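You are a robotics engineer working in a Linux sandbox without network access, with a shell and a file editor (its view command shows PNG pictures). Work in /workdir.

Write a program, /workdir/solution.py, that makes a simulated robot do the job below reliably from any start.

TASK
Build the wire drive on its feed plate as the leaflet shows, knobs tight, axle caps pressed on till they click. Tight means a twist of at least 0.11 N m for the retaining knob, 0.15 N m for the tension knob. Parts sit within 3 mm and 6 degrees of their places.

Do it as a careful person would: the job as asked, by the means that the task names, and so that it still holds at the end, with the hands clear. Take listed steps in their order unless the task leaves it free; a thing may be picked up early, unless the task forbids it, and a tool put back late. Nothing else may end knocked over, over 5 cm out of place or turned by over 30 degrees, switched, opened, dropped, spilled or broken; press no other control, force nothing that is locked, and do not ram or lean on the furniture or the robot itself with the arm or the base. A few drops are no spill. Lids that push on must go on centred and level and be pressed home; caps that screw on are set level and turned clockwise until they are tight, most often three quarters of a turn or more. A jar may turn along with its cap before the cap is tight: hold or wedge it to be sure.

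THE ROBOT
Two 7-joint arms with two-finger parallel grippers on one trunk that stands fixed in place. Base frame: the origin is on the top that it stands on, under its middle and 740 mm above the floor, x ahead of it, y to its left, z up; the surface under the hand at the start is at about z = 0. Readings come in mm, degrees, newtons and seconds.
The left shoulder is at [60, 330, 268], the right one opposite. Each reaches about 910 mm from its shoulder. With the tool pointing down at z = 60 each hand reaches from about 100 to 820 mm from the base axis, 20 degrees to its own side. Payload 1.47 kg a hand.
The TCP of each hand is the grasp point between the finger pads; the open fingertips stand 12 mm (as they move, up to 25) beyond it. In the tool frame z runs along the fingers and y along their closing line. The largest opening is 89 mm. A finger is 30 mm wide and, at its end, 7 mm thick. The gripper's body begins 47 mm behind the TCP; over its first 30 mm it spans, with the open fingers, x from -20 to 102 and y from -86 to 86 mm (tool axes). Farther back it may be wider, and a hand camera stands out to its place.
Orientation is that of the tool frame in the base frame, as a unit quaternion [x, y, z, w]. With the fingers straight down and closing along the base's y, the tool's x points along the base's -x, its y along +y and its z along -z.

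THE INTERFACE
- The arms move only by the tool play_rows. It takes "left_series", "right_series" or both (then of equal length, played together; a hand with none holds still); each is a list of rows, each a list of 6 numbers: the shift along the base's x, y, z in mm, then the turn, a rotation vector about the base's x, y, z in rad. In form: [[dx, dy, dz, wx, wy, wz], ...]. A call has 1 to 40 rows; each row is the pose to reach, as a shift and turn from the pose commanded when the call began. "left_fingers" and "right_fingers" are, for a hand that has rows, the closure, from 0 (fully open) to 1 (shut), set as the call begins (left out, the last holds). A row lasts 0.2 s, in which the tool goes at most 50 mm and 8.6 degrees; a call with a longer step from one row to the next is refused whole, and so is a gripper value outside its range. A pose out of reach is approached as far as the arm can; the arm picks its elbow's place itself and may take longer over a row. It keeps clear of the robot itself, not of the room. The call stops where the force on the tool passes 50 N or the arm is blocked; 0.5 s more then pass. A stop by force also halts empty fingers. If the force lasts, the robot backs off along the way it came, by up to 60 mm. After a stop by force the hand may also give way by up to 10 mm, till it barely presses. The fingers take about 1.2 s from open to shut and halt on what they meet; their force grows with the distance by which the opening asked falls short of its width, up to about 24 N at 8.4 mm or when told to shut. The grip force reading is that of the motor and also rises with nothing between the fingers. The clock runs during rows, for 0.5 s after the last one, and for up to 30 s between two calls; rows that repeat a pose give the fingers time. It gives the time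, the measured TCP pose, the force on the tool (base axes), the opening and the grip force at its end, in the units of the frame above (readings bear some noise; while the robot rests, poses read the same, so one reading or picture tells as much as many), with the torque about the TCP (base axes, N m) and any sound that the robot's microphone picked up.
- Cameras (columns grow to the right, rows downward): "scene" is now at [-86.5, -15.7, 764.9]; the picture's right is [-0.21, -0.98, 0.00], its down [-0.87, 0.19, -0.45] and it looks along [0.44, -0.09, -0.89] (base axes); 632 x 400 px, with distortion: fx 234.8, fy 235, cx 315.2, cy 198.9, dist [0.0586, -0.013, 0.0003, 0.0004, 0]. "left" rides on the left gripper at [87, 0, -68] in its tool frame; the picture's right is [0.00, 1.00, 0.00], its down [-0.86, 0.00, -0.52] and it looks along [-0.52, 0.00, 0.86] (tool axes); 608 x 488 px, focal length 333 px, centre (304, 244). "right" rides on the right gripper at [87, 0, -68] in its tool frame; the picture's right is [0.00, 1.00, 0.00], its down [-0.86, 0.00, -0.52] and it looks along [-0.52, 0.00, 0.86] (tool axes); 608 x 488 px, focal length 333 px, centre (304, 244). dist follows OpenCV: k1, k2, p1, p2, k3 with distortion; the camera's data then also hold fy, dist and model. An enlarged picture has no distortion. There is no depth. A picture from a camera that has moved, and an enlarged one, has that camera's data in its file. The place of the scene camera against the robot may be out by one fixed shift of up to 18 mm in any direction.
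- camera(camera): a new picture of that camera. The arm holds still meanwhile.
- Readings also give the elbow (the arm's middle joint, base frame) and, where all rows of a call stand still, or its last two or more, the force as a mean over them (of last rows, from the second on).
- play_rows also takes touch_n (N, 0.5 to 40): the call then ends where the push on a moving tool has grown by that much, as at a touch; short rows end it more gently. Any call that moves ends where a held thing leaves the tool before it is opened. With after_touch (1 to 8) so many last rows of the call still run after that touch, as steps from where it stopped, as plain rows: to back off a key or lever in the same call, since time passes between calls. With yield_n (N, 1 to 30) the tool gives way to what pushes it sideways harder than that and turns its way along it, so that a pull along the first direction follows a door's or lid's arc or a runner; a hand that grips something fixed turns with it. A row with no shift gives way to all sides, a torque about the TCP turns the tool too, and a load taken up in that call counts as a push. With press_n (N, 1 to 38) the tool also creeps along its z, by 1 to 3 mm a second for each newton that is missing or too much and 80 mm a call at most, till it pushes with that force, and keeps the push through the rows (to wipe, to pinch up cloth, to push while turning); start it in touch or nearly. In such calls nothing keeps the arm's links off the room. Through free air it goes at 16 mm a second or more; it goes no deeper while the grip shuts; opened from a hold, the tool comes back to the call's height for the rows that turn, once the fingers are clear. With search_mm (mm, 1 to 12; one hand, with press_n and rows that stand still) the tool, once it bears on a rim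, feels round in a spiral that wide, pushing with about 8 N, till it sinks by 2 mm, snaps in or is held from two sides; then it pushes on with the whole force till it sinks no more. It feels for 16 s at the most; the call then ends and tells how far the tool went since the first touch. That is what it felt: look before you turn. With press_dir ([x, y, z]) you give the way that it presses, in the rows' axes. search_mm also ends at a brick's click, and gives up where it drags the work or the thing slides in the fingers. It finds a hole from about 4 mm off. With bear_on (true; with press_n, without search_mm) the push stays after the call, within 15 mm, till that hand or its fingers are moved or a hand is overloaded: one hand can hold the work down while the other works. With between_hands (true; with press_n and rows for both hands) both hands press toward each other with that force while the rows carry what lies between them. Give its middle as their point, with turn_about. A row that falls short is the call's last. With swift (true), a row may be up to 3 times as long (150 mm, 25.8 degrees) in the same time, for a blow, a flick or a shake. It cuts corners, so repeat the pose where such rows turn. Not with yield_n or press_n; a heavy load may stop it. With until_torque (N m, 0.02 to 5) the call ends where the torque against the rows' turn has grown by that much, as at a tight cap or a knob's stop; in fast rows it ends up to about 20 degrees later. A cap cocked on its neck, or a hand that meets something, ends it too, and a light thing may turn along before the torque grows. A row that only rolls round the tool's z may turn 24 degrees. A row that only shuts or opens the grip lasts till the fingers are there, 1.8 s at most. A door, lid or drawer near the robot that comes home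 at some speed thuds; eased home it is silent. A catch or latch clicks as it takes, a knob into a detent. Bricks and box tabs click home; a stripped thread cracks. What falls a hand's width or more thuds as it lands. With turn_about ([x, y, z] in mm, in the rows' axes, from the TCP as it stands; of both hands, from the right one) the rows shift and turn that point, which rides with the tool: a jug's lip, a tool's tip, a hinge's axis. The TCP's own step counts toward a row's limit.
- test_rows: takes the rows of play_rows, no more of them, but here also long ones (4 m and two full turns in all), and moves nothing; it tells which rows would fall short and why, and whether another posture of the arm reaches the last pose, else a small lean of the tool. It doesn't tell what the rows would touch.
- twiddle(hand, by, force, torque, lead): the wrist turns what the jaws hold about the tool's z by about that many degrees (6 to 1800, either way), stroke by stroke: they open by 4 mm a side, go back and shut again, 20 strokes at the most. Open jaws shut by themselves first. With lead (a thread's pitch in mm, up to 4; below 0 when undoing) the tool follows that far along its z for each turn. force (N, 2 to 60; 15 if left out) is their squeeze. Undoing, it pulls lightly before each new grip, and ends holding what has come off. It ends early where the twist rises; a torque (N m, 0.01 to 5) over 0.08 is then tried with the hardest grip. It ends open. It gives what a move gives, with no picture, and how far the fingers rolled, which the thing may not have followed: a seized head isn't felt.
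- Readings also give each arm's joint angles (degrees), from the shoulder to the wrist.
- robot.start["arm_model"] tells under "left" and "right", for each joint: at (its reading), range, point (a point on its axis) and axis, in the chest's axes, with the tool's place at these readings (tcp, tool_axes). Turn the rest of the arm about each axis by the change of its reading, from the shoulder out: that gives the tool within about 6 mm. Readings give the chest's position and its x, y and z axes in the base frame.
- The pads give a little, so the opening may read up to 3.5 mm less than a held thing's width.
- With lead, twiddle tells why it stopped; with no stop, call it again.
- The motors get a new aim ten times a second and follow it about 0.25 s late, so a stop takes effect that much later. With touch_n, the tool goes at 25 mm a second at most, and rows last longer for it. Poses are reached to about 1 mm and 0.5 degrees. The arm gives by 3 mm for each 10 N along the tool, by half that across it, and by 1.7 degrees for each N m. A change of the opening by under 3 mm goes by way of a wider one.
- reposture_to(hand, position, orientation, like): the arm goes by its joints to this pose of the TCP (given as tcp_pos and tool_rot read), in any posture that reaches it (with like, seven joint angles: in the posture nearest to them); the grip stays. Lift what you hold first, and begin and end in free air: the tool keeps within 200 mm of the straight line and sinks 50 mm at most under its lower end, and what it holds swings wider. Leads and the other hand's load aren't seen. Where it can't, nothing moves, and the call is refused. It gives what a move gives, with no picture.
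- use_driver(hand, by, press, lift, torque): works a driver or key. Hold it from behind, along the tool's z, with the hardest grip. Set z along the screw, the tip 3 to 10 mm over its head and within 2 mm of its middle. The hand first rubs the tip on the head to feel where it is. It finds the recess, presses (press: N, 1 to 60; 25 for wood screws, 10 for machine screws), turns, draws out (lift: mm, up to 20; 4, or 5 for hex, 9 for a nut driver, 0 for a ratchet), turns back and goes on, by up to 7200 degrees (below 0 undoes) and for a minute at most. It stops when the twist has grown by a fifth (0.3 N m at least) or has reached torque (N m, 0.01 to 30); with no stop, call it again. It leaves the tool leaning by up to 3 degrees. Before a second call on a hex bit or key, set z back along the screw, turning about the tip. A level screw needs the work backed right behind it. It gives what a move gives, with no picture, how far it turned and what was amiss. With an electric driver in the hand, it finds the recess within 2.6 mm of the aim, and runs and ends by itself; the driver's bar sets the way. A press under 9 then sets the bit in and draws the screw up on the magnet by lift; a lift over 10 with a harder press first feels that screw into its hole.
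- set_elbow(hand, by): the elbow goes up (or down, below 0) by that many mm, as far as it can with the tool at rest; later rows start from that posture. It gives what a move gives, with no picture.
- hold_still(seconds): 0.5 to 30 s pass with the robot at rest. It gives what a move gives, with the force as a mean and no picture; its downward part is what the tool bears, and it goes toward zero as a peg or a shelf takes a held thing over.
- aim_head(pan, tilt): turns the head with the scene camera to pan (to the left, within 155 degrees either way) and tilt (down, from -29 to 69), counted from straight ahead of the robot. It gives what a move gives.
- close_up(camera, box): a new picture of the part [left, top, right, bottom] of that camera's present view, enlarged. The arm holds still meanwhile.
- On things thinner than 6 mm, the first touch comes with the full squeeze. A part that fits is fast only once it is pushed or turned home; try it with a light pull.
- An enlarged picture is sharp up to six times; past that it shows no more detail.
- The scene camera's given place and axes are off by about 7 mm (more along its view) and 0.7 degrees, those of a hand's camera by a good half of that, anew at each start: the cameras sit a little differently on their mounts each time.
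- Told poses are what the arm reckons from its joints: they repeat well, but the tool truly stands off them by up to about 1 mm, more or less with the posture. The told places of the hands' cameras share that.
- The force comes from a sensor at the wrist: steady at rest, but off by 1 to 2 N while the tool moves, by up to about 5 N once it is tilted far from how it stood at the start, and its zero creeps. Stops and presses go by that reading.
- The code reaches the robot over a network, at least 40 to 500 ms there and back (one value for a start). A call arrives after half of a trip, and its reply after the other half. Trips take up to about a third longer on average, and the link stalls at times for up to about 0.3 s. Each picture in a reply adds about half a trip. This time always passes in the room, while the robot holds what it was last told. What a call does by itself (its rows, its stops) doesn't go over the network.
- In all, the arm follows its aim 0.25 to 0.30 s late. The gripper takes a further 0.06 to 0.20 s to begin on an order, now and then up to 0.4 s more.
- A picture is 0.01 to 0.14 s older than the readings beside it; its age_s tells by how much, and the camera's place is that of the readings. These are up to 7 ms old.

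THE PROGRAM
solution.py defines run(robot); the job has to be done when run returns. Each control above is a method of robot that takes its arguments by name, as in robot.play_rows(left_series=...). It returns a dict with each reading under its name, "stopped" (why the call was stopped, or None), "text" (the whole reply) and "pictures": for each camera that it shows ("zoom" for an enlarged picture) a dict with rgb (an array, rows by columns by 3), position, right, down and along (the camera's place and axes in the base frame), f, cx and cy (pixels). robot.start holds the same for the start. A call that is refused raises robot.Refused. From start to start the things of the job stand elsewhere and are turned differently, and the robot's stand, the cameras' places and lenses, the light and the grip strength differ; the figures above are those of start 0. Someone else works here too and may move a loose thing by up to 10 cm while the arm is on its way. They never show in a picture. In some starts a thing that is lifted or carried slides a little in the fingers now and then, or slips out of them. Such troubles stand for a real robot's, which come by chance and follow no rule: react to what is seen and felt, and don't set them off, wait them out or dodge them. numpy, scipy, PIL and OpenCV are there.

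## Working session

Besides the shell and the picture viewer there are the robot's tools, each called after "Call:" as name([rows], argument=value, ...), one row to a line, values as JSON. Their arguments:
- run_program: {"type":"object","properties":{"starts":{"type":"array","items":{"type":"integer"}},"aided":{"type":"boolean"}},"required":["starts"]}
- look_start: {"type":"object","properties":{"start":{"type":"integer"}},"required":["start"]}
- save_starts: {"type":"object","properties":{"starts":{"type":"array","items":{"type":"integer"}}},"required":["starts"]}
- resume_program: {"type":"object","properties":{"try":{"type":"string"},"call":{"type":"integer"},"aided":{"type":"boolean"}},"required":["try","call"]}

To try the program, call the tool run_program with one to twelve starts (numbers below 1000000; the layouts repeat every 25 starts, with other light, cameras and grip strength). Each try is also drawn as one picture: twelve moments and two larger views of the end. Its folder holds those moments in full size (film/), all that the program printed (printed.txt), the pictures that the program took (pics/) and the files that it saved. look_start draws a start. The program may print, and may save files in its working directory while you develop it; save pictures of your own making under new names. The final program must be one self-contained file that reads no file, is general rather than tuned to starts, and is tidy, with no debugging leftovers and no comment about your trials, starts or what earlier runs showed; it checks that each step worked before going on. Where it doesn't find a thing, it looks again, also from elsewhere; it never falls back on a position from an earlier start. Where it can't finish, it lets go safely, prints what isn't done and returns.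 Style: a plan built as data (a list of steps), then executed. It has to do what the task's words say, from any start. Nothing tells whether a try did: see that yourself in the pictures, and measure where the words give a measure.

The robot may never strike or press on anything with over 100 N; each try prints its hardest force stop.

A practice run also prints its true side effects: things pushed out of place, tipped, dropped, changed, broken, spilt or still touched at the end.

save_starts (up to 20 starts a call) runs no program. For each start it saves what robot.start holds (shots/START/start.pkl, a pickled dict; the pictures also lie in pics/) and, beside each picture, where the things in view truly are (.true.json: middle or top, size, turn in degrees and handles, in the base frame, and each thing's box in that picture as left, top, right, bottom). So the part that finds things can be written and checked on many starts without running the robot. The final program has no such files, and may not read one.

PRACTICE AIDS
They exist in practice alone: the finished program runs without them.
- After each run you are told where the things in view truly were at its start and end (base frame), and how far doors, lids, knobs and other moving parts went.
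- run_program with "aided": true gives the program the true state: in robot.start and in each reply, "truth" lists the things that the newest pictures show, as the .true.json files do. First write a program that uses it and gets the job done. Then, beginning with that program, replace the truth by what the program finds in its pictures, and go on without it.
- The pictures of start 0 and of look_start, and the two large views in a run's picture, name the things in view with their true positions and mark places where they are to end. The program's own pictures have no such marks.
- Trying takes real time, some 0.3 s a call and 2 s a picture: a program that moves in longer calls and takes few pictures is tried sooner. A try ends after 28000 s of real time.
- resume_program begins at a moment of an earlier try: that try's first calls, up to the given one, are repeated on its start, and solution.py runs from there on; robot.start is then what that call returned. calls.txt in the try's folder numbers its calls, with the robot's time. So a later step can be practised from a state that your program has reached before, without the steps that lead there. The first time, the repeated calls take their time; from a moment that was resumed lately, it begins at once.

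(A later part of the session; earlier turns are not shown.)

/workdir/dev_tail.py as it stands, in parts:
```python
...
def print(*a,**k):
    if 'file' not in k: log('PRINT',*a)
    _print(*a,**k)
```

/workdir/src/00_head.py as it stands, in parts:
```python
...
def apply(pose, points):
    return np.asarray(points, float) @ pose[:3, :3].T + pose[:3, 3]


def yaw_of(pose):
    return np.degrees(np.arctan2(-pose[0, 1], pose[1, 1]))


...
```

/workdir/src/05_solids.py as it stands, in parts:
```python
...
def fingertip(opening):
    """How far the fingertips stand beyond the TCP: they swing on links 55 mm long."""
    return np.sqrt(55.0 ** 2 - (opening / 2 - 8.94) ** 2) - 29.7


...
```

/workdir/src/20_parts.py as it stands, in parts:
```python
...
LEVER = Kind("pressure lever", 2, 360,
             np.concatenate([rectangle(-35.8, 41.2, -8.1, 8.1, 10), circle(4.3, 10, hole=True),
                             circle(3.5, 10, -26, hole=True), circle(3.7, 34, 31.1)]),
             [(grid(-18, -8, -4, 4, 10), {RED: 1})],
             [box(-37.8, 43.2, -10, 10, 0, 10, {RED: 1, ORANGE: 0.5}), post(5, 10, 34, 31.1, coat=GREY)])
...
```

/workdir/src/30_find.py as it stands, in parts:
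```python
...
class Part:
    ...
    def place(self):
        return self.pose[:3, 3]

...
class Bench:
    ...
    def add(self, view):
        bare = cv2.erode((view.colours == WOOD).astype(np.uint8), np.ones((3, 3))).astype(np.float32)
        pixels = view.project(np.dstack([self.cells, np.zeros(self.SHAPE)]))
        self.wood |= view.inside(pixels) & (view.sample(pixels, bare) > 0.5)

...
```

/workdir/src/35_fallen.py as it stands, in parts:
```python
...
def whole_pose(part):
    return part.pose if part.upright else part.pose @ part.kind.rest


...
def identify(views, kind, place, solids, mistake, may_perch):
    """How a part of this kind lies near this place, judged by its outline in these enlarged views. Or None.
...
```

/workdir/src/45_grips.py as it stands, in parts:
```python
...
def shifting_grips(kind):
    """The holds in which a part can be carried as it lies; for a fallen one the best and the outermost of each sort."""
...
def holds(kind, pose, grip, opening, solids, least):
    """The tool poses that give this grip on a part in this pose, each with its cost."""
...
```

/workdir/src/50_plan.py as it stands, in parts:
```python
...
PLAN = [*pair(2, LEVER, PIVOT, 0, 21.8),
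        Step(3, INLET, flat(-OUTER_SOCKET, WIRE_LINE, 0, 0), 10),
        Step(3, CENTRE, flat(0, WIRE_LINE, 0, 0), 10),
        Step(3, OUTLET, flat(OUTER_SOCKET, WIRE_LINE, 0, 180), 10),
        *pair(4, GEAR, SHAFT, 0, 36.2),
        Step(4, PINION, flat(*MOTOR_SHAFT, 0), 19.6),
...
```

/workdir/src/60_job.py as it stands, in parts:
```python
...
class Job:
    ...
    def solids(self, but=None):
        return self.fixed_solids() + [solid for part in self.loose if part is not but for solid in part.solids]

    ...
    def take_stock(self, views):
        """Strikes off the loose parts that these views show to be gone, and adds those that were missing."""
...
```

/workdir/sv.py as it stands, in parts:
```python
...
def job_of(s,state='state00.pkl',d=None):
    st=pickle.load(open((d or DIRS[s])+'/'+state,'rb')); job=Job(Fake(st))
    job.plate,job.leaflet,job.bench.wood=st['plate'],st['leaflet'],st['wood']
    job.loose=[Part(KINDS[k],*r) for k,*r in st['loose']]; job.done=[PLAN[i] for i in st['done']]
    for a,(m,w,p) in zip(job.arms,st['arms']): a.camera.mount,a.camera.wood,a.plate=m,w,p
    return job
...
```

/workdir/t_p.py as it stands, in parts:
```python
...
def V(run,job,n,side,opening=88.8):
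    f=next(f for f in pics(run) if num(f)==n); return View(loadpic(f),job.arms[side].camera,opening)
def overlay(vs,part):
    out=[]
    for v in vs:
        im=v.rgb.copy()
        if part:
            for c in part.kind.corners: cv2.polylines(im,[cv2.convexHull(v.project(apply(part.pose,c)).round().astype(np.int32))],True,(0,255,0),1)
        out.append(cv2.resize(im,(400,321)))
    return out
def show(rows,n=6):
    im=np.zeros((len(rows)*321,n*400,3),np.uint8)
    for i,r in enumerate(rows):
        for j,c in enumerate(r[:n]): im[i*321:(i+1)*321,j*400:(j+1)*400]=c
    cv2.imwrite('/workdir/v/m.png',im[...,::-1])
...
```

```bash
cd /workdir && cat src/35_fallen.py src/45_grips.py
```

```text
# ---------------------------------------------------------------- parts that have fallen over

@dataclass(eq=False)
class Lie(Shape):
    """A way in which a part may lie. A turn about its y axis brings the part nearer to upright."""
    whole: Kind
    tilt: float            # from upright
    least_turn: float      # that makes it drop into its next lie
    spin: float = 0.0      # about its own axis, before the tilt
    next_tilt: float = 0.0
    perched: bool = False

    def __post_init__(self):
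        tilted = turn("y", -self.tilt) @ turn("z", self.spin)
        points = apply(tilted, np.vstack(self.whole.corners))
        self.rest = frame((-(points[:, 0].min() + points[:, 0].max()) / 2, 0, -points[:, 2].min())) @ tilted
        self.solids = placed(self.whole.solids, self.rest)
        self.name = self.whole.name
        self.period = 0 if self.tilt == 180 and not self.whole.period else 360

    @property
    def next(self):
        return next((lie for lie in LIES if (lie.whole, lie.spin, lie.tilt) == (self.whole, self.spin, self.next_tilt)),
                    self.whole)


LIES = [*(Lie(LEVER, 90, 55, spin) for spin in (-90, 90)),
        *(Lie(kind, *lie) for kind in NOSED for lie in ((90, 85, 90), (90, 80, 0), (45, 40, 180))),
        Lie(CENTRE, 90, 85, 90), Lie(CENTRE, 72, 60),
        *(Lie(kind, 90, 50) for kind in (GEAR, PINION, DRIVE_ROLLER, PRESSURE_ROLLER)),
        Lie(PINION, 116, 80), Lie(PINION, 180, 50, next_tilt=116),
        Lie(CAP, 90, 55), Lie(CAP, 180, 70, next_tilt=90),
        Lie(RETAINING_KNOB, 90, 55), Lie(RETAINING_KNOB, 180, 75, next_tilt=90),
        Lie(TENSION_KNOB, 90, 85), Lie(TENSION_KNOB, 180, 70, next_tilt=90),
        Lie(GUARD, 90, 60, -90), Lie(GUARD, 180, 60, -90, next_tilt=90), Lie(GUARD, 44, 40, 90)]
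BORES = {CAP: 3.5, RETAINING_KNOB: 2.5}      # these parts have the same outline either way up
PERCHED_GAIN = 1.08        # how much better than any lie on the bench a free pose must fit, to be believed
LEAST_SHARPNESS = 0.043    # of the outline of a real thing


def whole_pose(part):
    return part.pose if part.upright else part.pose @ part.kind.rest


def perched_part(kind, pose, level):
    """A part in any pose on or above this level."""
    x, y, z = pose[:3, 2]
    yaw, tilt = np.degrees([np.arctan2(-y, -x), np.arctan2(np.hypot(x, y), z)])
    lie = Lie(kind, tilt, np.inf, yaw_of(turn("y", tilt) @ turn("z", -yaw) @ pose), perched=True)
    pose = pose @ np.linalg.inv(lie.rest)
    return Part(lie, at_height(pose, max(pose[2, 3], level)))


def level_under(place):
    """The height of the plate for a place above that, else that of the bench."""
    return PLATE_HEIGHT * (place[2] > PLATE_HEIGHT - 8)


class Outline:
    """Judges poses of a part of one kind by the colours that a view shows inside and just outside its outline.

    What the known solids cover is left out, except for the part's own colours on things that it may have fallen on.
    """

    def __init__(self, view, kind, solids, level):
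        self.view, self.level, self.colours = view, level, view.colours.copy()
        self.weights = np.zeros((1 + len(kind.solids), KNOWN + 1))
        for weights, solid in zip(self.weights[1:], kind.solids):
            coat = {OTHER: 0, WOOD: -1, KNOWN: 0, **solid.coat}
            weights[:] = [coat.get(colour, -0.5) for colour in range(KNOWN + 1)]
        self.weights[0] = -0.5 * (self.weights.max(0) == 1)
        self.colours[(view.colours == WOOD) & (np.log(view.smooth[..., 1] + 8) < view.camera.wood[2] - 1.1)] = SHADE
        solids = view.fingers + [solid.grown(1.0) for solid in solids]
        known = view.silhouette(solids)
        for colour in np.flatnonzero(self.weights[0]):
            known &= (self.colours != colour) | view.silhouette(
                [solid for solid in solids
                 if not solid.coat or colour in solid.coat or level_under(solid.pose[:3, 3]) != level])
        self.colours[known] = KNOWN

    def blobs(self):
        mask = cv2.morphologyEx((self.weights[0] < 0)[self.colours].astype(np.uint8), cv2.MORPH_OPEN, np.ones((5, 5)))
        return [middle for middle, _ in blobs(self.view, mask, self.level + 10, 80, 4500)]

    def judge(self, shape, pose):
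        """The area in mm2 that speaks for this pose less that against it, and that which ought to speak for it."""
        scale = self.view.scale([*apply(pose, shape.middle)[:2], self.level + 10])
        points = sorted(enumerate(apply(pose, corners) for corners in shape.corners),
                        key=lambda pair: -np.linalg.norm(pair[1].mean(0) - self.view.eye))
        hulls = [(index, self.view.project(corners)) for index, corners in points]
        pixels = np.vstack([hull for _, hull in hulls])
        window = [pixels.min(0) - 3 * scale, pixels.max(0) + 3 * scale]
        low, high = np.clip(window, 0, self.colours.shape[::-1]).astype(int)
        colours = self.colours[low[1]:high[1], low[0]:high[0]]
        if not colours.size:
            return np.zeros(2)
        labels = np.zeros(colours.shape, np.uint8)
        for index, hull in hulls:
            cv2.fillConvexPoly(labels, cv2.convexHull(np.round((hull - low) * 8).astype(np.int32)), index + 1, shift=3)
        counts = np.bincount((labels * (KNOWN + 1) + colours).ravel(), minlength=self.weights.size)
        counts = counts.reshape(self.weights.shape)
        return np.array([(counts * self.weights).sum(), counts[1:].sum() - 0.7 * counts[1:, KNOWN].sum()]) / scale ** 2

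    def sharpness(self, part):
        """For each pixel of the part's outline in view, how sharp an edge there is close by; a shadow has none."""
        inside = self.view.silhouette(part.solids).astype(np.uint8)
        border = (cv2.dilate(inside, np.ones((3, 3))) > inside) & (self.colours != KNOWN)
        scale = self.view.scale(part.middle)
        fine, coarse = (cv2.GaussianBlur(np.log(self.view.smooth + 20), (0, 0), scale * blur) for blur in (0.25, 0.6))
        return cv2.dilate(np.abs(fine - coarse).mean(2), np.ones(2 * [2 * int(1.5 * scale) + 1]))[border]


def fit_outline(outlines, shape, pose, step, last_step, free=False):
    """Shifts and turns the pose, on its level or freely, by ever smaller steps to where the views agree best with it.

    Gives a part whose score is the area that speaks for it, and the share that this is of its outline.
    """
    def judged(pose):
        return (*sum(outline.judge(shape, pose) for outline in outlines), pose)

    ways = np.diag([1, 1, 1, 3, 3, 3])[range(6) if free else [0, 1, 5] if shape.period else [0, 1]]
    best = judged(pose)
    while step >= last_step:
        middle = frame(apply(best[-1], shape.middle))
        poses = [middle @ twist(step * way) @ np.linalg.inv(middle) @ best[-1] for way in (*ways, *-ways)]
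        better = max(map(judged, poses), key=lambda fit: fit[0])
        best, step = (better, step) if better[0] > best[0] else (best, step / 2)
    area, whole, pose = best
    return Part(shape, pose, area), area / max(whole, 100.0 * len(outlines))


def bore_evidence(view, part, solids):
    """Above 0 where a bore shows in the end of the part that its pose has at the bottom, or none in the other end."""
    kind, pose, evidence = part.kind.whole, whole_pose(part), 0.0
    for z, outward in ((0, -1), (kind.height, 1)):
        points = [apply(pose, ring(radius, z)) for radius in (BORES[kind] / 2, BORES[kind] + 3.5)]
        ray = view.eye - points[0].mean(0)
        facing = outward * pose[:3, 2] @ ray / np.linalg.norm(ray)
        if facing > 0.25 and view.sees(np.vstack(points), solids).all():
            inner, outer = (np.median(view.sample(view.project(spots)).sum(1)) + 10 for spots in points)
            evidence += outward * facing * np.clip(4 * (inner / outer - 0.72), -1, 1)
    return evidence


def flat_fits(outlines, kind, place):
    """Parts of this kind that lie flat near this place in all sorts of ways, each with the share that speaks for it."""
    def fitted(shape, place, yaw, step, last_step):
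        pose = flat(*place[:2], outlines[0].level, yaw) @ frame(shape.middle * (-1, -1, 0))
        return fit_outline(outlines, shape, pose, step, last_step)

    for shape in [kind] + [lie for lie in LIES if lie.whole is kind]:
        rough = sorted((fitted(shape, place, yaw, 6, 3)[0] for yaw in range(0, shape.period or 1, 30)),
                       key=lambda part: -part.score)
        starts = [(guess.middle, yaw_of(guess.pose)) for guess in rough[:len(outlines)]]
        for start in starts + [(starts[0][0], starts[0][1] + 180)] * (shape.period == 360):
            yield fitted(shape, *start, 2, 0.25)


def suspects(view, kind, solids, level, region):
    """The places on this level where the view may show a part of this kind, the likeliest first."""
    outline = Outline(view, kind, solids, level)
    rated = [(max(share for _, share in flat_fits([outline], kind, spot)), spot)
             for spot in filter(region, outline.blobs())]
    log('   SUSPECTS', kind.name, [(round(float(share), 2), spot.round().tolist()) for share, spot in rated])
    return [spot for share, spot in sorted(rated, key=lambda pair: -pair[0]) if share > 0.4]


def identify(views, kind, place, solids, mistake, may_perch):
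    """How a part of this kind lies near this place, judged by its outline in these enlarged views. Or None.

    An answer that repeats the `mistake` must be clearly better than the next.
    """
    def merit(part):
        bore = np.sign(sum(bore_evidence(view, part, solids) for view in views)) if kind in BORES else 0
        again = bool(mistake) and mistake.kind is part.kind and np.linalg.norm(mistake.middle - part.middle) < 4
        return part.score * (1 + 0.02 * part.upright + 0.03 * bore - 0.15 * again)

    level = level_under(place)
    outlines = [Outline(view, kind, solids, level) for view in views]
    fits = sorted(flat_fits(outlines, kind, place), key=lambda fit: -merit(fit[0]))
    log('   IDENTIFY', kind.name, len(views), [(getattr(p.kind,'tilt',0), getattr(p.kind,'spin',0), round(yaw_of(p.pose)), round(merit(p)), round(float(q), 2)) for p, q in fits[:5]])
    part, share = fits[0]
    if level or may_perch and len(views) > 1:
        free, free_share = max((fit_outline(outlines, kind, whole_pose(start), 4, 0.25, free=True)
                                for start, _ in fits[:10]), key=lambda fit: fit[0].score)
        log('   FREE gain %.3f share %.2f' % (free.score / max(part.score, 1), free_share), (free.middle - part.middle).round(1), np.degrees(np.arccos(free.pose[2, 2])).round(), perched_part(kind, free.pose, -99).place.round(1))
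        if level or share <= 0.5 or free.score > PERCHED_GAIN * part.score:
            part, share = perched_part(kind, free.pose, level), free_share
    sharpness = np.percentile(np.concatenate([[0], *(outline.sharpness(part) for outline in outlines)]), 35)
    log('   SHARP %.3f share %.2f' % (sharpness, share))
    return Part(part.kind, part.pose, 1.0) if share > 0.5 and sharpness > LEAST_SHARPNESS else None


# ---------------------------------------------------------------- ways to hold a part

@dataclass(eq=False)
class Grip:
    """The tool's pose in a part's frame, the part's width between the fingers, and how poor a hold that is."""
    tool: np.ndarray
    width: float
    lean: float
    gap: float             # between each finger and the part as the hand comes down
    cost: float
    firm: bool = False     # good for fitting the part, not only for shifting it on the bench
    turned: object = None  # for a fallen part, the tool's pose as it sets the part down in its next lie

    @property
    def opening(self):
        return self.width + 2 * self.gap


WIDE_GAP, NARROW_GAP, RELEASE_GAP = 4.0, 2.2, 1.7
STEEPEST_LEAN = 60
LEANS = (0, -7, 7, -14, 14, -20, 20, -26, 26, -33, 33, 45, STEEPEST_LEAN)      # above 0 the camera goes up


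def grips(width, place, depth, yaws=(0,), slides=(0, -5, 5, -9, 9, -13), cost=0.0, firm=True):
    """Holds with the fingertips at `place`, `depth` below the top of the faces that they squeeze, or higher up."""
    found = []
    for yaw, slide, lean, rise, gap in itertools.product(yaws, slides, LEANS, (0, depth - 6), (WIDE_GAP, NARROW_GAP)):
        lift = rise + (16 + slide) * np.sin(np.radians(abs(lean)))
        if lift < depth - 3.5 and (abs(slide) < 10 or abs(lean) >= 20):
            tool = (raised(flat(*place, yaw), lift) @ turn("y", lean) @ DOWN
                    @ frame((slide if lean < 0 else -slide, 0, -fingertip(width))))
            poorness = cost + min(abs(slide) / 9, 1) ** 2 + abs(lean) / 12 + lift / depth + 3 * (gap < WIDE_GAP)
            found.append(Grip(tool, width, lean, gap, poorness, firm and not lean and not rise))
    return found


GUIDE_GRIPS = (grips(12, (0, 0, 17), 19, (0, 180)) + grips(16, (0, 0, 24), 12, (90, 270), cost=1)
               + grips(12, (0, 0, 3), 33, (0, 180), slides=(0, 5, 9, 13), cost=1))
GRIPS = {LEVER: (grips(20, (19, 0, 2), 8, (0, 180), slides=(0, -5, 5))
                 + [grip for x in (3, -12, -26, 32)
                    for grip in grips(20, (x, 0, 2), 8, (0, 180), slides=(0, -9), cost=1)]
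                 + grips(10, (31.1, 0, 14), 20, range(0, 360, 30), slides=(0, -8, 8), cost=6, firm=False)),
         INLET: GUIDE_GRIPS,
         CENTRE: GUIDE_GRIPS,
         OUTLET: GUIDE_GRIPS,
         GEAR: grips(39, (0, 0, 2), 8),
         PINION: grips(18, (0, 0, 13), 12),
         DRIVE_ROLLER: grips(40, (0, 0, 3), 13),
         PRESSURE_ROLLER: grips(40, (0, 0, 7.5), 8.5) + grips(40, (0, 0, 3), 13, cost=0.5),
         CAP: grips(18, (0, 0, 3), 11),
         RETAINING_KNOB: grips(27, (0, 0, 5), 11) + grips(27, (0, 0, 2), 14, slides=(0, -5, 5), cost=1),
         TENSION_KNOB: grips(24, (0, 0, 28), 12),
         GUARD: ([grip for x in (-31, 31) for grip in grips(20, (x, 0, 12), 18, (0, 180), slides=(0,))]
                 + [grip for x in (-38, 38) for grip in grips(20, (x, 0, 12), 18, (0, 180), slides=(0,), cost=1.5)])}


def pinches(lie, yaw, lean):
    """Holds on two opposite sides of a fallen part, for a tool that is turned and leant like this."""
    skin = np.vstack([solid.skin(1.5) for solid in lie.solids])
    slack = 3.0 if lie.perched else 0.1      # a perched part rights itself between the fingers
    for x, z in itertools.product(np.arange(-36, 37, 2), (2, 5, 9, 15, 24)):
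        tips = turn("z", yaw) @ frame((x, 0, z + 16 * np.sin(np.radians(abs(lean))))) @ turn("y", lean) @ DOWN
        local = apply(np.linalg.inv(tips), skin)
        pressed = local[(np.abs(local[:, 0]) < 15) & (local[:, 2] < -0.5)]
        if not len(pressed):
            continue
        between = local[(np.abs(local[:, 0]) < 18) & (local[:, 2] < 2), 1]
        sides = [pressed[np.abs(pressed[:, 1] - y) < slack][:, ::2] for y in (between.min(), between.max())]
        width = round(np.ptp(between))
        if all(map(len, sides)) and 9 < width < FULL_OPENING - 4:
            common = np.minimum(*(side.max(0) for side in sides)) - np.maximum(*(side.min(0) for side in sides))
            if common.min() >= 0 and np.linalg.norm(common) > 5:
                tool = tips @ frame((0, (between.min() + between.max()) / 2, -fingertip(width)))
                cost = 30 / min(np.linalg.norm(common), 20) + abs(lean) / 12 + (abs(x) + z) / 20 + 3 * (width > 70)
                yield Grip(tool, width, lean, min(WIDE_GAP, (FULL_OPENING - width) / 2), cost)


@functools.cache
def shifting_grips(kind):
    """The holds in which a part can be carried as it lies; for a fallen one the best and the outermost of each sort."""
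    if kind in GRIPS:
        return GRIPS[kind]
    found, yaws = [], np.arange(0, kind.period or 1, 90)
    if kind.perched:
        yaws = np.add.outer([0, yaw_of(kind.rest), yaw_of(kind.rest @ turn("z", 90))], yaws).ravel()
    for yaw, lean in itertools.product(yaws, (0, -14, 14, -26, 26, 45)):
        if sort := sorted(pinches(kind, yaw, lean), key=lambda grip: grip.cost):
            sort = [grip for grip in sort if grip.cost < sort[0].cost + 2.5]
            ends = (end(sort, key=lambda grip: grip.tool[:3, 0] @ grip.tool[:3, 3]) for end in (min, max))
            found += {*ends, *(sort[::5] if kind.perched else sort[:1])}
    return found


@functools.cache
def turning_grips(lie):
    """The holds in which a fallen part can be turned far enough, with the fingers staying clear of the bench."""
    found, change = [], lie.tilt - lie.next_tilt
    for lean in (0, -10, -20, -30):
        angle, sort = min(change, STEEPEST_LEAN - lean), []
        points = apply(turn("y", angle), np.vstack(lie.corners))
        standing = frame((-points[:, 0].mean(), 0, -points[:, 2].min())) @ turn("y", angle)
        for grip in pinches(lie, 0, lean) if angle >= lie.least_turn else ():
            grip.turned = standing @ grip.tool
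            clearance = apply(grip.turned, [(x, 0, fingertip(grip.width)) for x in (-16, 16)])[:, 2].min()
            grip.cost += (change - angle) / 8 + max(0.0, 2 - clearance)
            sort += [grip] * bool(clearance > -1)
        found += sorted(sort, key=lambda grip: grip.cost)[:3]
    return found


def crowding(poses, opening, solids, least):
    """For each pose of the hand, a cost for coming near the solids; infinite where a gap is under `least`."""
    points, cost = spread_over(poses, hand_skin(opening)), np.zeros(len(poses))
    low, high = points.min((0, 1)), points.max((0, 1))
    for solid in solids:
        extent, middle = np.abs(solid.pose[:3, :3]) @ solid.half + 12, solid.pose[:3, 3]
        if (middle + extent > low).all() and (middle - extent < high).all():
            near = points[..., 2] < middle[2] + extent[2]
            for axis in (0, 1):
                near &= np.abs(points[..., axis] - middle[axis]) < extent[axis]
            gaps = np.full(near.shape, np.inf)
            gaps[near] = solid.distance(points[near])
            gaps = gaps.min(1)
            cost += np.where(gaps < least, np.inf, 3 * np.exp(-(np.maximum(gaps, least) - least) / 2))
    return cost


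def holds(kind, pose, grip, opening, solids, least):
    """The tool poses that give this grip on a part in this pose, each with its cost."""
    poses = [pose @ turn("z", yaw) @ grip.tool for yaw in np.arange(0, 360, kind.period or 10)]
    options = [(cost, tool) for cost, tool in zip(crowding(poses, opening, solids, least), poses) if np.isfinite(cost)]
    for rise in (8, 16, 26, 38) if grip.lean else ():
        if options:
            costs = crowding([drawn_back(tool, rise) for _, tool in options], opening, solids, least)
            options = list(itertools.compress(options, np.isfinite(costs)))
    return options
```

```bash
cd /workdir && cat src/30_find.py src/20_parts.py; cat t_p.py t_q.py
```

```text
# ---------------------------------------------------------------- finding things

@dataclass(eq=False)
class Part:
    kind: Shape            # its kind, or how it lies if it has fallen over
    pose: np.ndarray
    score: float = 0.0
    nose: float = 0.0      # the evidence that a guide points the way that its pose says

    @property
    def solids(self):
        return placed(self.kind.solids, self.pose)

    @property
    def place(self):
        return self.pose[:3, 3]

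    @property
    def middle(self):
        return apply(self.pose, self.kind.middle)

    @property
    def marks(self):
        """The points by which it is measured."""
        return apply(self.pose, self.kind.edges[:, 0] if self.upright else np.vstack(self.kind.corners))

    @property
    def upright(self):
        return self.kind is self.kind.whole

    @property
    def oriented(self):
        return self.kind not in NOSED or self.nose > 0.6


def blobs(view, mask, z, smallest, largest):
    """The middle, at height z, and the radius of each patch of the mask whose area in mm2 is in this range."""
    count, _, stats, middles = cv2.connectedComponentsWithStats(mask.astype(np.uint8))
    for index in range(1, count):
        middle = view.on_level(middles[index], z)
        scale = view.scale(middle)
        if smallest < stats[index, cv2.CC_STAT_AREA] / scale ** 2 < largest and scale > 0.45:
            yield middle, max(stats[index, 2:4]) / scale / 2


def find_plate(views):
    """The plate's pose from its outline and its two screws, or None."""
    best = (None, 0.5)
    for view in views:
        grey = np.isin(view.colours, (LIGHT, DARK)) & ~view.silhouette(view.fingers + ROBOT_SOLIDS)
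        grey = cv2.morphologyEx(grey.astype(np.uint8), cv2.MORPH_OPEN, np.ones((9, 9)))
        for middle, _ in blobs(view, grey, PLATE_HEIGHT, 9000, 45000):
            pose, _ = search_edges(view, PLATE_OUTLINE, [flat(*middle, yaw) for yaw in range(-180, 0, 3)], 45, 0.5)
            for flip in (0, 180):
                start = pose @ turn("z", flip)
                for span, radius in ((4, 12), (1, 4)):
                    turns = [start @ turn("z", a) for a in np.linspace(-span, span, 7)]
                    start, score = search_edges(view, PLATE_EDGES, turns, radius)
                screws = apply(start, [(-100, -53, 2), (100, -53, 2)])
                score += 0.1 * (view.colour_at(screws) == DARK)[view.sees(screws)].sum()
                if score > best[1]:
                    best = (start, score)
    return best[0]


class Bench:
    """A map of where bare wood has been seen."""
    CELL, ORIGIN, SHAPE = 4.0, np.array([-100.0, -1000.0]), (250, 500)

    def __init__(self):
        self.cells = np.stack(np.meshgrid(*map(np.arange, self.SHAPE), indexing="ij"), -1) * self.CELL + self.ORIGIN
        self.wood = np.zeros(self.SHAPE, bool)

    def add(self, view):
        bare = cv2.erode((view.colours == WOOD).astype(np.uint8), np.ones((3, 3))).astype(np.float32)
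        pixels = view.project(np.dstack([self.cells, np.zeros(self.SHAPE)]))
        self.wood |= view.inside(pixels) & (view.sample(pixels, bare) > 0.5)

    def bare(self, points):
        index = np.clip(np.round((points[..., :2] - self.ORIGIN) / self.CELL).astype(int), 0, np.array(self.SHAPE) - 1)
        return self.wood[index[..., 0], index[..., 1]]

    def find_leaflet(self, plate):
        """The leaflet's foot: a straight border of the wood, somewhere behind the plate."""
        along = np.linspace(-1, 1, 22) * (LEAFLET_HALF_WIDTH - 8)
        covered = [(x, y, 0) for x in along for y in (5, 15)]
        free = ([(x, y, 0) for x in along for y in (-5, -15)]
                + [(side * (LEAFLET_HALF_WIDTH + x), 6, 0) for side in (-1, 1) for x in (8, 16, 24, 32)])
        places = apply(plate, [(x, y, 0) for x in range(-200, 201, 5) for y in range(150, 451, 3)])[:, :2]
        best = (-np.inf, None)
        for yaw in yaw_of(plate) + np.arange(-30, 30.1, 1.0):
            front, back = (self.bare(places[:, None] + apply(turn("z", yaw), p)[:, :2]).sum(1) for p in (free, covered))
            index = (front - back).argmax()
            best = max(best, (front[index] - back[index], flat(*places[index], 0, yaw)), key=lambda pair: pair[0])
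        return best[1] if best[0] > 0.4 * len(free) else None


def turnings(kind, pose, step=5.0):
    """The part's poses at all distinct turns about the middle of its top."""
    middle = frame(kind.edges[:, 0].mean(0) * (1, 1, 0))
    period = 180 if kind in NOSED else kind.period
    return [pose @ middle @ turn("z", yaw) @ np.linalg.inv(middle) for yaw in np.arange(0, max(period, 1), step)]


def either_way(kind, pose):
    """The pose, and its reverse for a part that could be mistaken for that."""
    body = kind.solids[0].pose
    return [pose @ body @ turn("z", yaw) @ np.linalg.inv(body) for yaw in ((0, 180) if kind in BARS else (0,))]


def colour_share(view, kind, pose, solids=()):
    """How well the colours that show on a part in this pose suit its kind."""
    share = 1.0
    for index, (points, weights) in enumerate(kind.patches):
        points = apply(pose, points)
        colours = view.colour_at(points)[view.sees(points, solids)]
        share *= np.mean([weights.get(colour, 0.0) for colour in colours]) if len(colours) else 0.8 * bool(index)
    return float(share)


def on_wood(view, part):
    """Whether bare bench shows round the part."""
    points = apply(part.pose, ring(np.abs(part.kind.edges[:, 0, :2]).max() + 14, 0))
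    return (view.colour_at(points) == WOOD).mean() > 0.15


def nose_evidence(view, part, solids):
    """Up to 1 where a guide's nose shows on the side on which its pose has it, down to -1 for the other side."""
    body = [box(-10, 10, -8, 8, -1, 37).at(part.pose)]
    bright = np.isin(view.colours, (ORANGE, YELLOW)) & ~view.silhouette(body)
    bright = cv2.dilate(bright.astype(np.uint8), np.ones(2 * [2 * int(2.5 * view.scale(part.place)) + 1]))
    shares = []
    for side in (1, -1):
        points = apply(part.pose, [(side * x, 0, 18) for x in range(12, 23)])
        points = points[view.sees(points, solids + body)]
        if len(points) < 4:
            return 0.0
        shares.append(view.sample(view.project(points), bright).mean())
    return shares[0] - shares[1]


def orient(part, views, solids):
    """Turns a guide's pose to the side on which these views, with those before them, show its nose."""
    for view in views if part.kind in NOSED else ():
        rating = rate(view, part, solids, 5.0)
        part.nose += nose_evidence(view, rating, solids) if rating and rating.score > 0.4 else 0.0
    if part.nose < 0:
        part.pose, part.nose = part.pose @ turn("z", 180), -part.nose


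def rate(view, part, solids, radius, turns=(0,)):
    """The part's best pose nearby in this view with its score, or None where too little of it is in view."""
    kind = part.kind
    seen = view.sees(apply(part.pose, kind.edges[:, 0]), solids)
    if seen.mean() < 0.45 or view.scale(part.place) < 0.55:
        return None
    pose, score = search_edges(view, kind.edges[seen], [part.pose @ turn("z", a) for a in turns], radius)
    return Part(kind, pose, score * colour_share(view, kind, pose, solids))


def candidates(view, solids):
    """Upright parts that patches of colour in this view might be."""
    free = ~view.silhouette(view.fingers + solids)
    for kind in KINDS:
        top = kind.edges[:, 0].mean(0)
        size = np.ptp(kind.edges[:, 0, :2], axis=0)
        for colour in (colour for colour, weight in kind.patches[0][1].items() if weight > 0.8):
            mask = (view.colours == colour) & free
            for middle, radius in blobs(view, mask, top[2], 0.2 * size.prod(), 6 * size.prod() + 900):
                pose, score = search_edges(view, kind.edges, turnings(kind, frame(middle - top)),
                                           max(8.0, radius - size.min() / 4))
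                part = Part(kind, pose, score * colour_share(view, kind, pose, solids))
                if part.score > 0.35 and on_wood(view, part) and distance(solids, raised(pose, 5)[None, :3, 3])[0] > 4:
                    yield part


def overlap(a, b):
    def probes(part):
        return np.vstack([[solid.pose[:3, 3], *solid.skin(4.0)] for solid in part.solids])

    return np.linalg.norm(a.place - b.place) < 100 and min(distance(a.solids, probes(b)).min(),
                                                           distance(b.solids, probes(a)).min()) < -1.5


def find_parts(views, solids, region):
    """The upright loose parts that these views agree on, the surest first."""
    guesses = []
    found = [part for view in views for part in candidates(view, solids) if region(part.place)]
    for part in sorted(found, key=lambda part: -part.score):
        if not any(other.kind is part.kind and np.linalg.norm(other.place - part.place) < 6 for other in guesses):
            guesses += [Part(part.kind, pose) for pose in either_way(part.kind, part.pose)]
    for part in guesses:
        ratings = [rating for view in views if (rating := rate(view, part, solids, 4.0))]
        scores = sorted((rating.score for rating in ratings), reverse=True)[:max(2, len(ratings) * 2 // 3)]
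        part.score = (1 + 0.1 * np.log(len(part.kind.edges) / 40)) * sum(scores) / (len(scores) + 0.15)
    parts = []
    for part in sorted(guesses, key=lambda part: -part.score):
        if part.score > 0.45 and not any(overlap(part, other) for other in parts):
            view = max(views, key=lambda view: view.scale(part.place) * view.sees(part.marks, solids).mean() ** 2)
            pose, share = measure(view, part.kind.edges, part.pose, lying_flat(part.kind, 2), solids,
                                  3, (-4, -2, 0, 2, 4))
            parts.append(Part(part.kind, pose if share > 0.5 else part.pose, part.score))
    return parts


# ---------------------------------------------------------------- measuring things

def lying_flat(kind, doubt):
    """The doubt in the pose of a part that stands on a level surface."""
    return doubt, doubt, 0, 0, 0, 3.0 if kind.period else 0


def measure(view, edges, pose, spread, solids=(), radius=0.0, turns=(0,), reaches=(1.8, 1.2, 0.8, 0.6)):
    """Fits the pose of a thing that is roughly known. Gives it with the share of its visible edges that agree.

    `spread` is the doubt in its three shifts and three turns, along the axes of the base.
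    """
    edges = edges[view.sees(apply(pose, edges[:, 0]), solids)]
    if len(edges) < 8:
        return pose, 0.0
    if radius:
        pose, _ = search_edges(view, edges, [pose @ turn("z", a) for a in turns], radius, 2.5)
    middle = frame(apply(pose, edges[:, 0].mean(0)))

    def adjusted(values):
        return middle @ twist(values) @ np.linalg.inv(middle) @ pose

    values, (confirmed,) = fit_edges([(view, lambda x: (moved(adjusted(x), edges), None))], np.zeros(6),
                                     np.maximum(spread, 1e-3), reaches)
    return adjusted(values), float(confirmed.mean())


def calibrate(views, plate):
    """The camera's mount and the plate's pose, from views of the bare plate from several sides. Or None."""
    marks, sightings = np.array([(x, y, z) for x in (-100, 100) for y in (-60, 60) for z in (0, 20)]), []
    for view in views:
        solids = placed(PLATE_SOLIDS, plate)
        edges = PLATE_EDGES[view.sees(apply(plate, PLATE_EDGES[:, 0]), solids)]
        pose, _ = max((search_edges(view, edges, [raised(plate, z) @ turn("z", a) for a in np.arange(-2, 2.1)], 20, 1.0)
                       for z in range(-12, 13, 4)), key=lambda pair: pair[1])
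        for model, reaches in ((PLATE_RIM, (7, 6, 5, 4, 3)), (PLATE_EDGES, (2.5, 1.8, 1.2))):
            pose, share = measure(view, model, pose, (4, 4, 4, 0.7, 0.7, 1), placed(PLATE_SOLIDS, pose),
                                  reaches=reaches)
        if share > 0.55:
            edges = PLATE_EDGES[view.sees(apply(pose, PLATE_EDGES[:, 0]), placed(PLATE_SOLIDS, pose))]
            sightings.append((view, edges, view.project(apply(pose, marks))))
    if len(sightings) < 3:
        return None

    def plate_of(x):
        return plate @ flat(x[6], x[7], 0, x[8])

    spread = np.array([5, 5, 7, 0.6, 0.6, 0.6, 10, 10, 2])
    rough = least_squares(lambda x: np.concatenate(
        [(view.project(apply(plate_of(x), marks), x[:6]) - pixels).ravel() for view, _, pixels in sightings]
        + [x / spread]),
        np.zeros(9), loss="soft_l1").x
    x, confirmed = fit_edges([(view, lambda x, edges=edges: (moved(plate_of(x), edges), x[:6]))
                              for view, edges, _ in sightings], rough, spread, (3, 2.5, 1.8, 1.2, 1.0))
    return (x[:6], plate_of(x)) if np.concatenate(confirmed).mean() > 0.55 else None


# ---------------------------------------------------------------- the kit
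# A part's own frame lies in its underside, on the axis by which it is fitted, with z up.

class Shape:
    """Solids that stand on the plane z = 0."""
    solids: list
    perched = False        # on something other than the bench

    def corners(self):
        return [solid.corners() for solid in self.solids]

    def middle(self):
        return (np.vstack(self.corners).min(0) + np.vstack(self.corners).max(0)) / 2

    @property
    def height(self):
        return 2 * self.middle[2]


@dataclass(eq=False)
class Kind(Shape):
    name: str
    count: int
    period: float          # the turn after which it looks the same; 0 for round parts
    edges: np.ndarray      # the borders of its top faces
    patches: list          # points, with a weight for each colour that may show there; glare makes a top paler
    solids: list

    @property
    def whole(self):
        return self


def ring(radius, z):
    return circle(radius, z)[::2, 0]


def grid(x0, x1, y0, y1, z):
    return np.array([(x, y, z) for x in np.linspace(x0, x1, 5) for y in np.linspace(y0, y1, 3)])


def guide(name, period, noses, top, side, coat):
    return Kind(name, 1, period, rectangle(-7.1, 7.1, -5.1, 5.1, 36, 0.8),
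                [(grid(-4, 4, -2, 2, 36), top), (np.linspace((0, 0, 3), (0, 0, 18), 8), side)],
                [box(-8, 8, -6, 6, 0, 36, coat), box(*noses, -3, 3, 15, 21, coat)])


BLACK, BRASS = {DARK: 1, LIGHT: 0.5}, {YELLOW: 1, LIGHT: 0.85}      # seen from above
GREY = {LIGHT: 1, DARK: 1, SHADE: 0.8, OTHER: 0.5, WOOD: -0.5}      # grey sides take on the colour of the wood
GOLD = {YELLOW: 1, ORANGE: 0.7, LIGHT: 0.5, OTHER: 0.3}
LEVER = Kind("pressure lever", 2, 360,
             np.concatenate([rectangle(-35.8, 41.2, -8.1, 8.1, 10), circle(4.3, 10, hole=True),
                             circle(3.5, 10, -26, hole=True), circle(3.7, 34, 31.1)]),
             [(grid(-18, -8, -4, 4, 10), {RED: 1})],
             [box(-37.8, 43.2, -10, 10, 0, 10, {RED: 1, ORANGE: 0.5}), post(5, 10, 34, 31.1, coat=GREY)])
INLET = guide("inlet guide", 360, (0, 24), {ORANGE: 1, YELLOW: 0.7, WOOD: 0.7, OTHER: 0.7}, {ORANGE: 1, RED: 0.5},
              {ORANGE: 1, RED: 0.7, YELLOW: 0.7, OTHER: 0.3})
CENTRE = guide("centre guide", 180, (-13, 13), {LIGHT: 1}, {LIGHT: 1, DARK: 1, WOOD: 1, OTHER: 1}, GREY)
OUTLET = guide("outlet guide", 360, (0, 24), BRASS, {YELLOW: 1, LIGHT: 0.3, ORANGE: 0.3}, GOLD)
GEAR = Kind("carrier gear", 2, 0, np.concatenate([circle(18, 10), circle(5.8, 10, hole=True)]),
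            [(ring(12, 10), BLACK)], [post(19.5, 0, 10, coat=GREY)])
PINION = Kind("motor pinion", 1, 0, np.concatenate([circle(8.95, 25), circle(4.35, 25, hole=True)]),
              [(ring(6.7, 25), {LIGHT: 1})], [post(16.5, 0, 10, coat=GREY), post(9, 10, 25, coat=GREY)])
DRIVE_ROLLER = Kind("drive roller", 2, 0, np.concatenate([circle(19.4, 16), circle(5.8, 16, hole=True)]),
                    [(ring(11.5, 16), BRASS)], [post(20, 0, 16, coat=GOLD)])
PRESSURE_ROLLER = Kind("pressure roller", 2, 0,
                       np.concatenate([circle(19.4, 16), circle(13.9, 16, hole=True), circle(8, 16)]),
                       [(ring(16.7, 16), {LIGHT: 1, DARK: 0.9})], [post(20, 0, 16, coat=GREY)])
CAP = Kind("axle cap", 2, 0, circle(8, 14), [(ring(4, 14), {GREEN: 1})], [post(9, 0, 14, coat={GREEN: 1})])
RETAINING_KNOB = Kind("retaining knob", 2, 0, circle(12.7, 16), [(ring(7, 16), BLACK)], [post(13.5, 0, 16, coat=GREY)])
TENSION_KNOB = Kind("tension knob", 2, 0, circle(10.1, 40), [(ring(5, 40), {BLUE: 1, LIGHT: 0.3, OTHER: 0.3})],
                    [post(8, 0, 22, coat=GREY), post(12, 22, 40, coat={BLUE: 1})])
GUARD = Kind("gear guard", 1, 360,
             np.concatenate([rectangle(-40, 40, -8, 8, 30), circle(4.3, 30, -30, hole=True),
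                             circle(4.3, 30, 30, hole=True), line((12, 11), (12, 37.8), 29.5),
                             line((12, 37.8), (-12, 37.8), 29.5), line((-12, 37.8), (-12, 11), 29.5)]),
             [(grid(-18, 18, -4, 4, 30), {YELLOW: 1, LIGHT: 0.6})],
             [box(-42, 42, -10, 10, 0, 30, GOLD), box(-12, 12, 10, 38, 27, 29.5, GOLD)])
KINDS = [LEVER, INLET, CENTRE, OUTLET, GEAR, PINION, DRIVE_ROLLER, PRESSURE_ROLLER, CAP, RETAINING_KNOB,
         TENSION_KNOB, GUARD]
NOSED = (INLET, OUTLET)    # their tops look the same either way round
BARS = (LEVER, GUARD)      # their tops look much the same either way round

# The plate's frame lies in the middle of its top: x runs to TO TORCH, y to the motor.
PLATE_HEIGHT = 50.0
SHAFT, MOTOR_SHAFT, PIVOT, STUD, GUARD_PIN = (32, -1.6), (0, -20), (63.1, 39.8), (89.1, 39.8), (30, -51)
AXLE, WIRE_LINE, OUTER_SOCKET = (32, 39.8), 19.3, 75.0
PINS = [(side * x, y, height, radius, top)
        for (x, y), height, radius, top in ((SHAFT, 36.2, 3, 1.95), (PIVOT, 15.7, 4, 2.75), (STUD, 21.8, 3, 1.9),
                                            (GUARD_PIN, 17.7, 4, 2.75))
        for side in (-1, 1)] + [(*MOTOR_SHAFT, 19.6, 4, 2.75)]
PLATE_RIM = rectangle(-109.9, 109.9, -62.9, 62.9, 0, 3)
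PLATE_OUTLINE = np.concatenate([PLATE_RIM] + [circle(5, 0.4, x, -53, hole=True) for x in (-100, 100)])
PLATE_EDGES = np.concatenate([PLATE_OUTLINE] + [circle(top, height, x, y) for x, y, height, _, top in PINS])
UNDER_PLATE = box(-112, 112, -65, 65, -PLATE_HEIGHT, 0)      # its rim overhangs the pedestal
MOTOR = post(20.5, 40, 140).at(frame((0, 0, -29)) @ turn("x", -90))
PLATE_SOLIDS = ([box(-112, 112, -65, 65, -9, 0, {LIGHT: 1}), box(-65, 65, -40, 40, -PLATE_HEIGHT, -9),
                 box(-86, 86, -41, 41, -PLATE_HEIGHT, -44), MOTOR]
                + [post(radius, 0, height, x, y, GREY) for x, y, height, radius, _ in PINS]
                + [post(5, 0, 25.5, side * SHAFT[0], SHAFT[1], GREY) for side in (-1, 1)]
                + [box(x - 11, x + 11, WIRE_LINE - 9, WIRE_LINE + 9, 0, 10, GREY)
                   for x in (-OUTER_SOCKET, 0, OUTER_SOCKET)])


# The leaflet's frame lies in the middle of its foot, with y leading away behind it.
LEAFLET_HALF_WIDTH = 213.0
LEAFLET_SOLIDS = [box(-LEAFLET_HALF_WIDTH, LEAFLET_HALF_WIDTH, 0, 305, -8, 0).at(turn("x", 60)),
                  box(-LEAFLET_HALF_WIDTH, LEAFLET_HALF_WIDTH, 40, 170, 0, 70),
                  box(-LEAFLET_HALF_WIDTH, LEAFLET_HALF_WIDTH, 0, 180, 0, 3)]
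SHOULDERS = {"left": np.array([60.0, 330.0]), "right": np.array([60.0, -330.0])}
ROBOT_SOLIDS = ([post(radius, 0, top, *place) for place in SHOULDERS.values() for radius, top in ((64, 12), (50, 330))]
                + [post(51, 0, 60), box(-90, 35, -28, 28, 0, 330)])
KEEP_OUT = ([post(radius, low, high, x + ahead, y) for x, y in SHOULDERS.values()
             for radius, low, high, ahead in ((69, 37, 90, 13.5), (66, 90, 345, 4))] + ROBOT_SOLIDS[-2:])
from t_re import *
def V(run,job,n,side,opening=88.8):
    f=next(f for f in pics(run) if num(f)==n); return View(loadpic(f),job.arms[side].camera,opening)
def overlay(vs,part):
    out=[]
    for v in vs:
        im=v.rgb.copy()
        if part:
            for c in part.kind.corners: cv2.polylines(im,[cv2.convexHull(v.project(apply(part.pose,c)).round().astype(np.int32))],True,(0,255,0),1)
        out.append(cv2.resize(im,(400,321)))
    return out
def show(rows,n=6):
    im=np.zeros((len(rows)*321,n*400,3),np.uint8)
    for i,r in enumerate(rows):
        for j,c in enumerate(r[:n]): im[i*321:(i+1)*321,j*400:(j+1)*400]=c
    cv2.imwrite('/workdir/v/m.png',im[...,::-1])
if __name__=='__main__':
    run='046_start21'; job=job_of(0,d='runs/'+run); v=V(run,job,74,1,28); p=[p for p in job.parts(LEVER) if p.place[1]>0][0]
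    print([round(measure(v,LEVER.edges,pose,lying_flat(LEVER,2),job.solids(p),8,(-6,-3,0,3,6))[1],2) for pose in either_way(LEVER,p.pose)])
    rows=[]
    run='046_start34'; job=job_of(0,d='runs/'+run); job.loose=[p for p in job.loose if p.kind is not LEVER]
    print([(p.kind.name,p.place) for p in job.loose if np.linalg.norm(p.place[:2]-(390,200))<80])
    for ns in ((157,160,162),(174,176,179),(231,233,235)):
        vs=[V(run,job,n,0) for n in ns]
        t=time.time(); p=identify(vs,LEVER,np.array([392,208,10]),job.solids(),None,True); print(time.time()-t, p.kind.tilt,p.kind.spin,p.place); rows.append(overlay(vs,p))
    run='046_start37'; job=job_of(0,d='runs/'+run); job.loose=[p for p in job.loose if p.kind is not LEVER]
    for ns in ((91,95),(99,101,103),(111,113,116),(116,123,125)):
        vs=[V(run,job,n,1) for n in ns]; place=np.mean([v.on_level(np.array([304.,244]),10) for v in vs],0)
        for kind in (RETAINING_KNOB,GEAR,CENTRE):
            dv.log=lambda *a:'SHARP' in a[0] and print(*a,end=' ')
            p=identify(vs,kind,place,job.solids(),None,True); print(ns,kind.name,place.round(),p and (p.kind.perched,p.middle))
            if p: rows.append(overlay(vs,p))
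    show(rows[:12],3)
from t_p import *
import re,sys
def cases(run):
    L=open(f'runs/{run}/log.txt').read().split('\n'); fs=pics(run); k=0; seen=[]; st=None
    ncam=sum(bool(re.match(r'#\d+ (camera|close_up)',l)) for l in L); fs=fs[-ncam:]
    for l in L:
        if m:=re.match(r'== state (\d+)',l): st=int(m[1])
        if m:=re.match(r'#\d+ (camera|close_up) (\w+)',l): seen.append((fs[k],m[2]=='right')); k+=1
        if (m:=re.match(r' +IDENTIFY (.*?) (\d) (.*)',l)) and 'zoom' in seen[-1][0]:
            yield run,st,m[1],seen[-int(m[2]):],m[3][:28]
def one(c):
    run,st,kind,fs,old=c; kind=next(q for q in KINDS if q.name==kind); out=[]; dv.log=lambda *a:out.append(' '.join(map(str,a)))
    st=pickle.load(open(f'runs/{run}/state{st:02d}.pkl','rb')); job=Job(Fake(st))
    job.plate,job.leaflet=st['plate'],st['leaflet']; job.done=[PLAN[i] for i in st['done']]
    for a,(m,w,p) in zip(job.arms,st['arms']): a.camera.mount,a.camera.wood,a.plate=m,w,p
    vs=[View(loadpic(f),job.arms[s].camera) for f,s in fs]
    place=np.mean([v.on_level(np.array([304.,244]),10) for v in vs],0)
    job.loose=[p for p in (Part((KINDS+LIES)[k],*r) for k,*r in st['loose']) if p.kind.whole is not kind or np.linalg.norm(p.middle-place)>90]
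    p=identify(vs,kind,place,job.solids(),None,True)
    return f"{run[1:]:12}{kind.name[:9]:10}{old:29}|{out[0][out[0].index('['):][:27]:27}{''.join(o[2:] for o in out[1:])} {p and p.kind.perched}"
if __name__=='__main__':
    import multiprocessing as mp; cv2.setNumThreads(1)
    cs=[c for run in ('042_start2','042_start7','044_start11','044_start2','045_start13','045_start14','045_start3','045_start8') for c in cases(run)]
    with mp.Pool(2) as P:
        for r in P.imap(one,cs): print(r,flush=True)
```

```bash
cd /workdir && cat > t_r.py <<'EOF'
from t_p import *
run='046_start34'; job=job_of(0,d='runs/'+run); job.loose=[p for p in job.loose if p.kind is not LEVER]
job.upset.add(LEVER); job.done=[PLAN[0]]
near=lambda:[(p.kind.name,p.place.round(1),round(p.score,2)) for p in job.loose if np.linalg.norm(p.place[:2]-(390,200))<80]
print(near())
v=V(run,job,155,0); n=len(job.loose); job.take_stock([v]); print('stock',n,len(job.loose),near())
job.loose=[p for p in job.loose if p.kind is not LEVER]
vs=[V(run,job,n,0) for n in (157,160,162)]
p=identify(vs,LEVER,np.array([392,208,10]),job.solids(),None,True); job.loose.append(p); print(p.kind.perched)
job.take_stock(vs); print(near())
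t=time.time(); G=shifting_grips(p.kind); print(len(G),time.time()-t)
ok=[(g.cost+c,g,tool) for g in sorted(G,key=lambda g:g.cost)[:200] for c,tool in holds(p.kind,p.pose,g,g.opening,job.solids(p),1.5)]; print(len(ok),time.time()-t)
for c,g,tool in sorted(ok,key=lambda o:o[0])[:6]: print(round(c,1),g.width,g.lean,tool[:3,3],round(yaw_of(tool)),apply(np.linalg.inv(whole_pose(p)),apply(tool,(0,0,fingertip(g.width)))))
show([overlay(vs,p)],3)
EOF
python3 t_r.py
```

```text
[('carrier gear', array([350.7, 187.7,  -0. ]), np.float64(0.79))]
stock 17 17 [('pressure lever', array([394.4, 204.1,  -0. ]), np.float64(0.57))]
   IDENTIFY pressure lever 3 [(0, 0, -166, 2743, 0.5), (0, 0, -167, 2743, 0.5), (0, 0, -167, 2743, 0.5), (90, 90, 108, 2735, 0.57), (90, 90, 108, 2735, 0.57)]
   FREE gain 1.427 share 0.71 [-0.8 -1.5  5. ] 10.0 [389.4 205.5  -1.8]
   SHARP 0.079 share 0.71
True
[('pressure lever', array([389.4, 205.5,   0. ]), 1.0)]
1025 2.016235589981079
200 2.3407375812530518
1.6 23 0 [389.35 205.72  27.24] -158 [ 1.   -0.16 -4.83]
1.6 23 0 [389.35 205.72  27.24] 22 [ 1.   -0.16 -4.83]
1.6 20 0 [389.37 205.73  27.29] -163 [ 0.98 -0.16 -4.82]
1.6 20 0 [389.37 205.73  27.29] 17 [ 0.98 -0.16 -4.82]
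1.6 20 0 [389.38 205.73  27.29] 17 [ 0.98 -0.16 -4.82]
1.6 20 0 [389.38 205.73  27.29] -163 [ 0.98 -0.16 -4.82]
```

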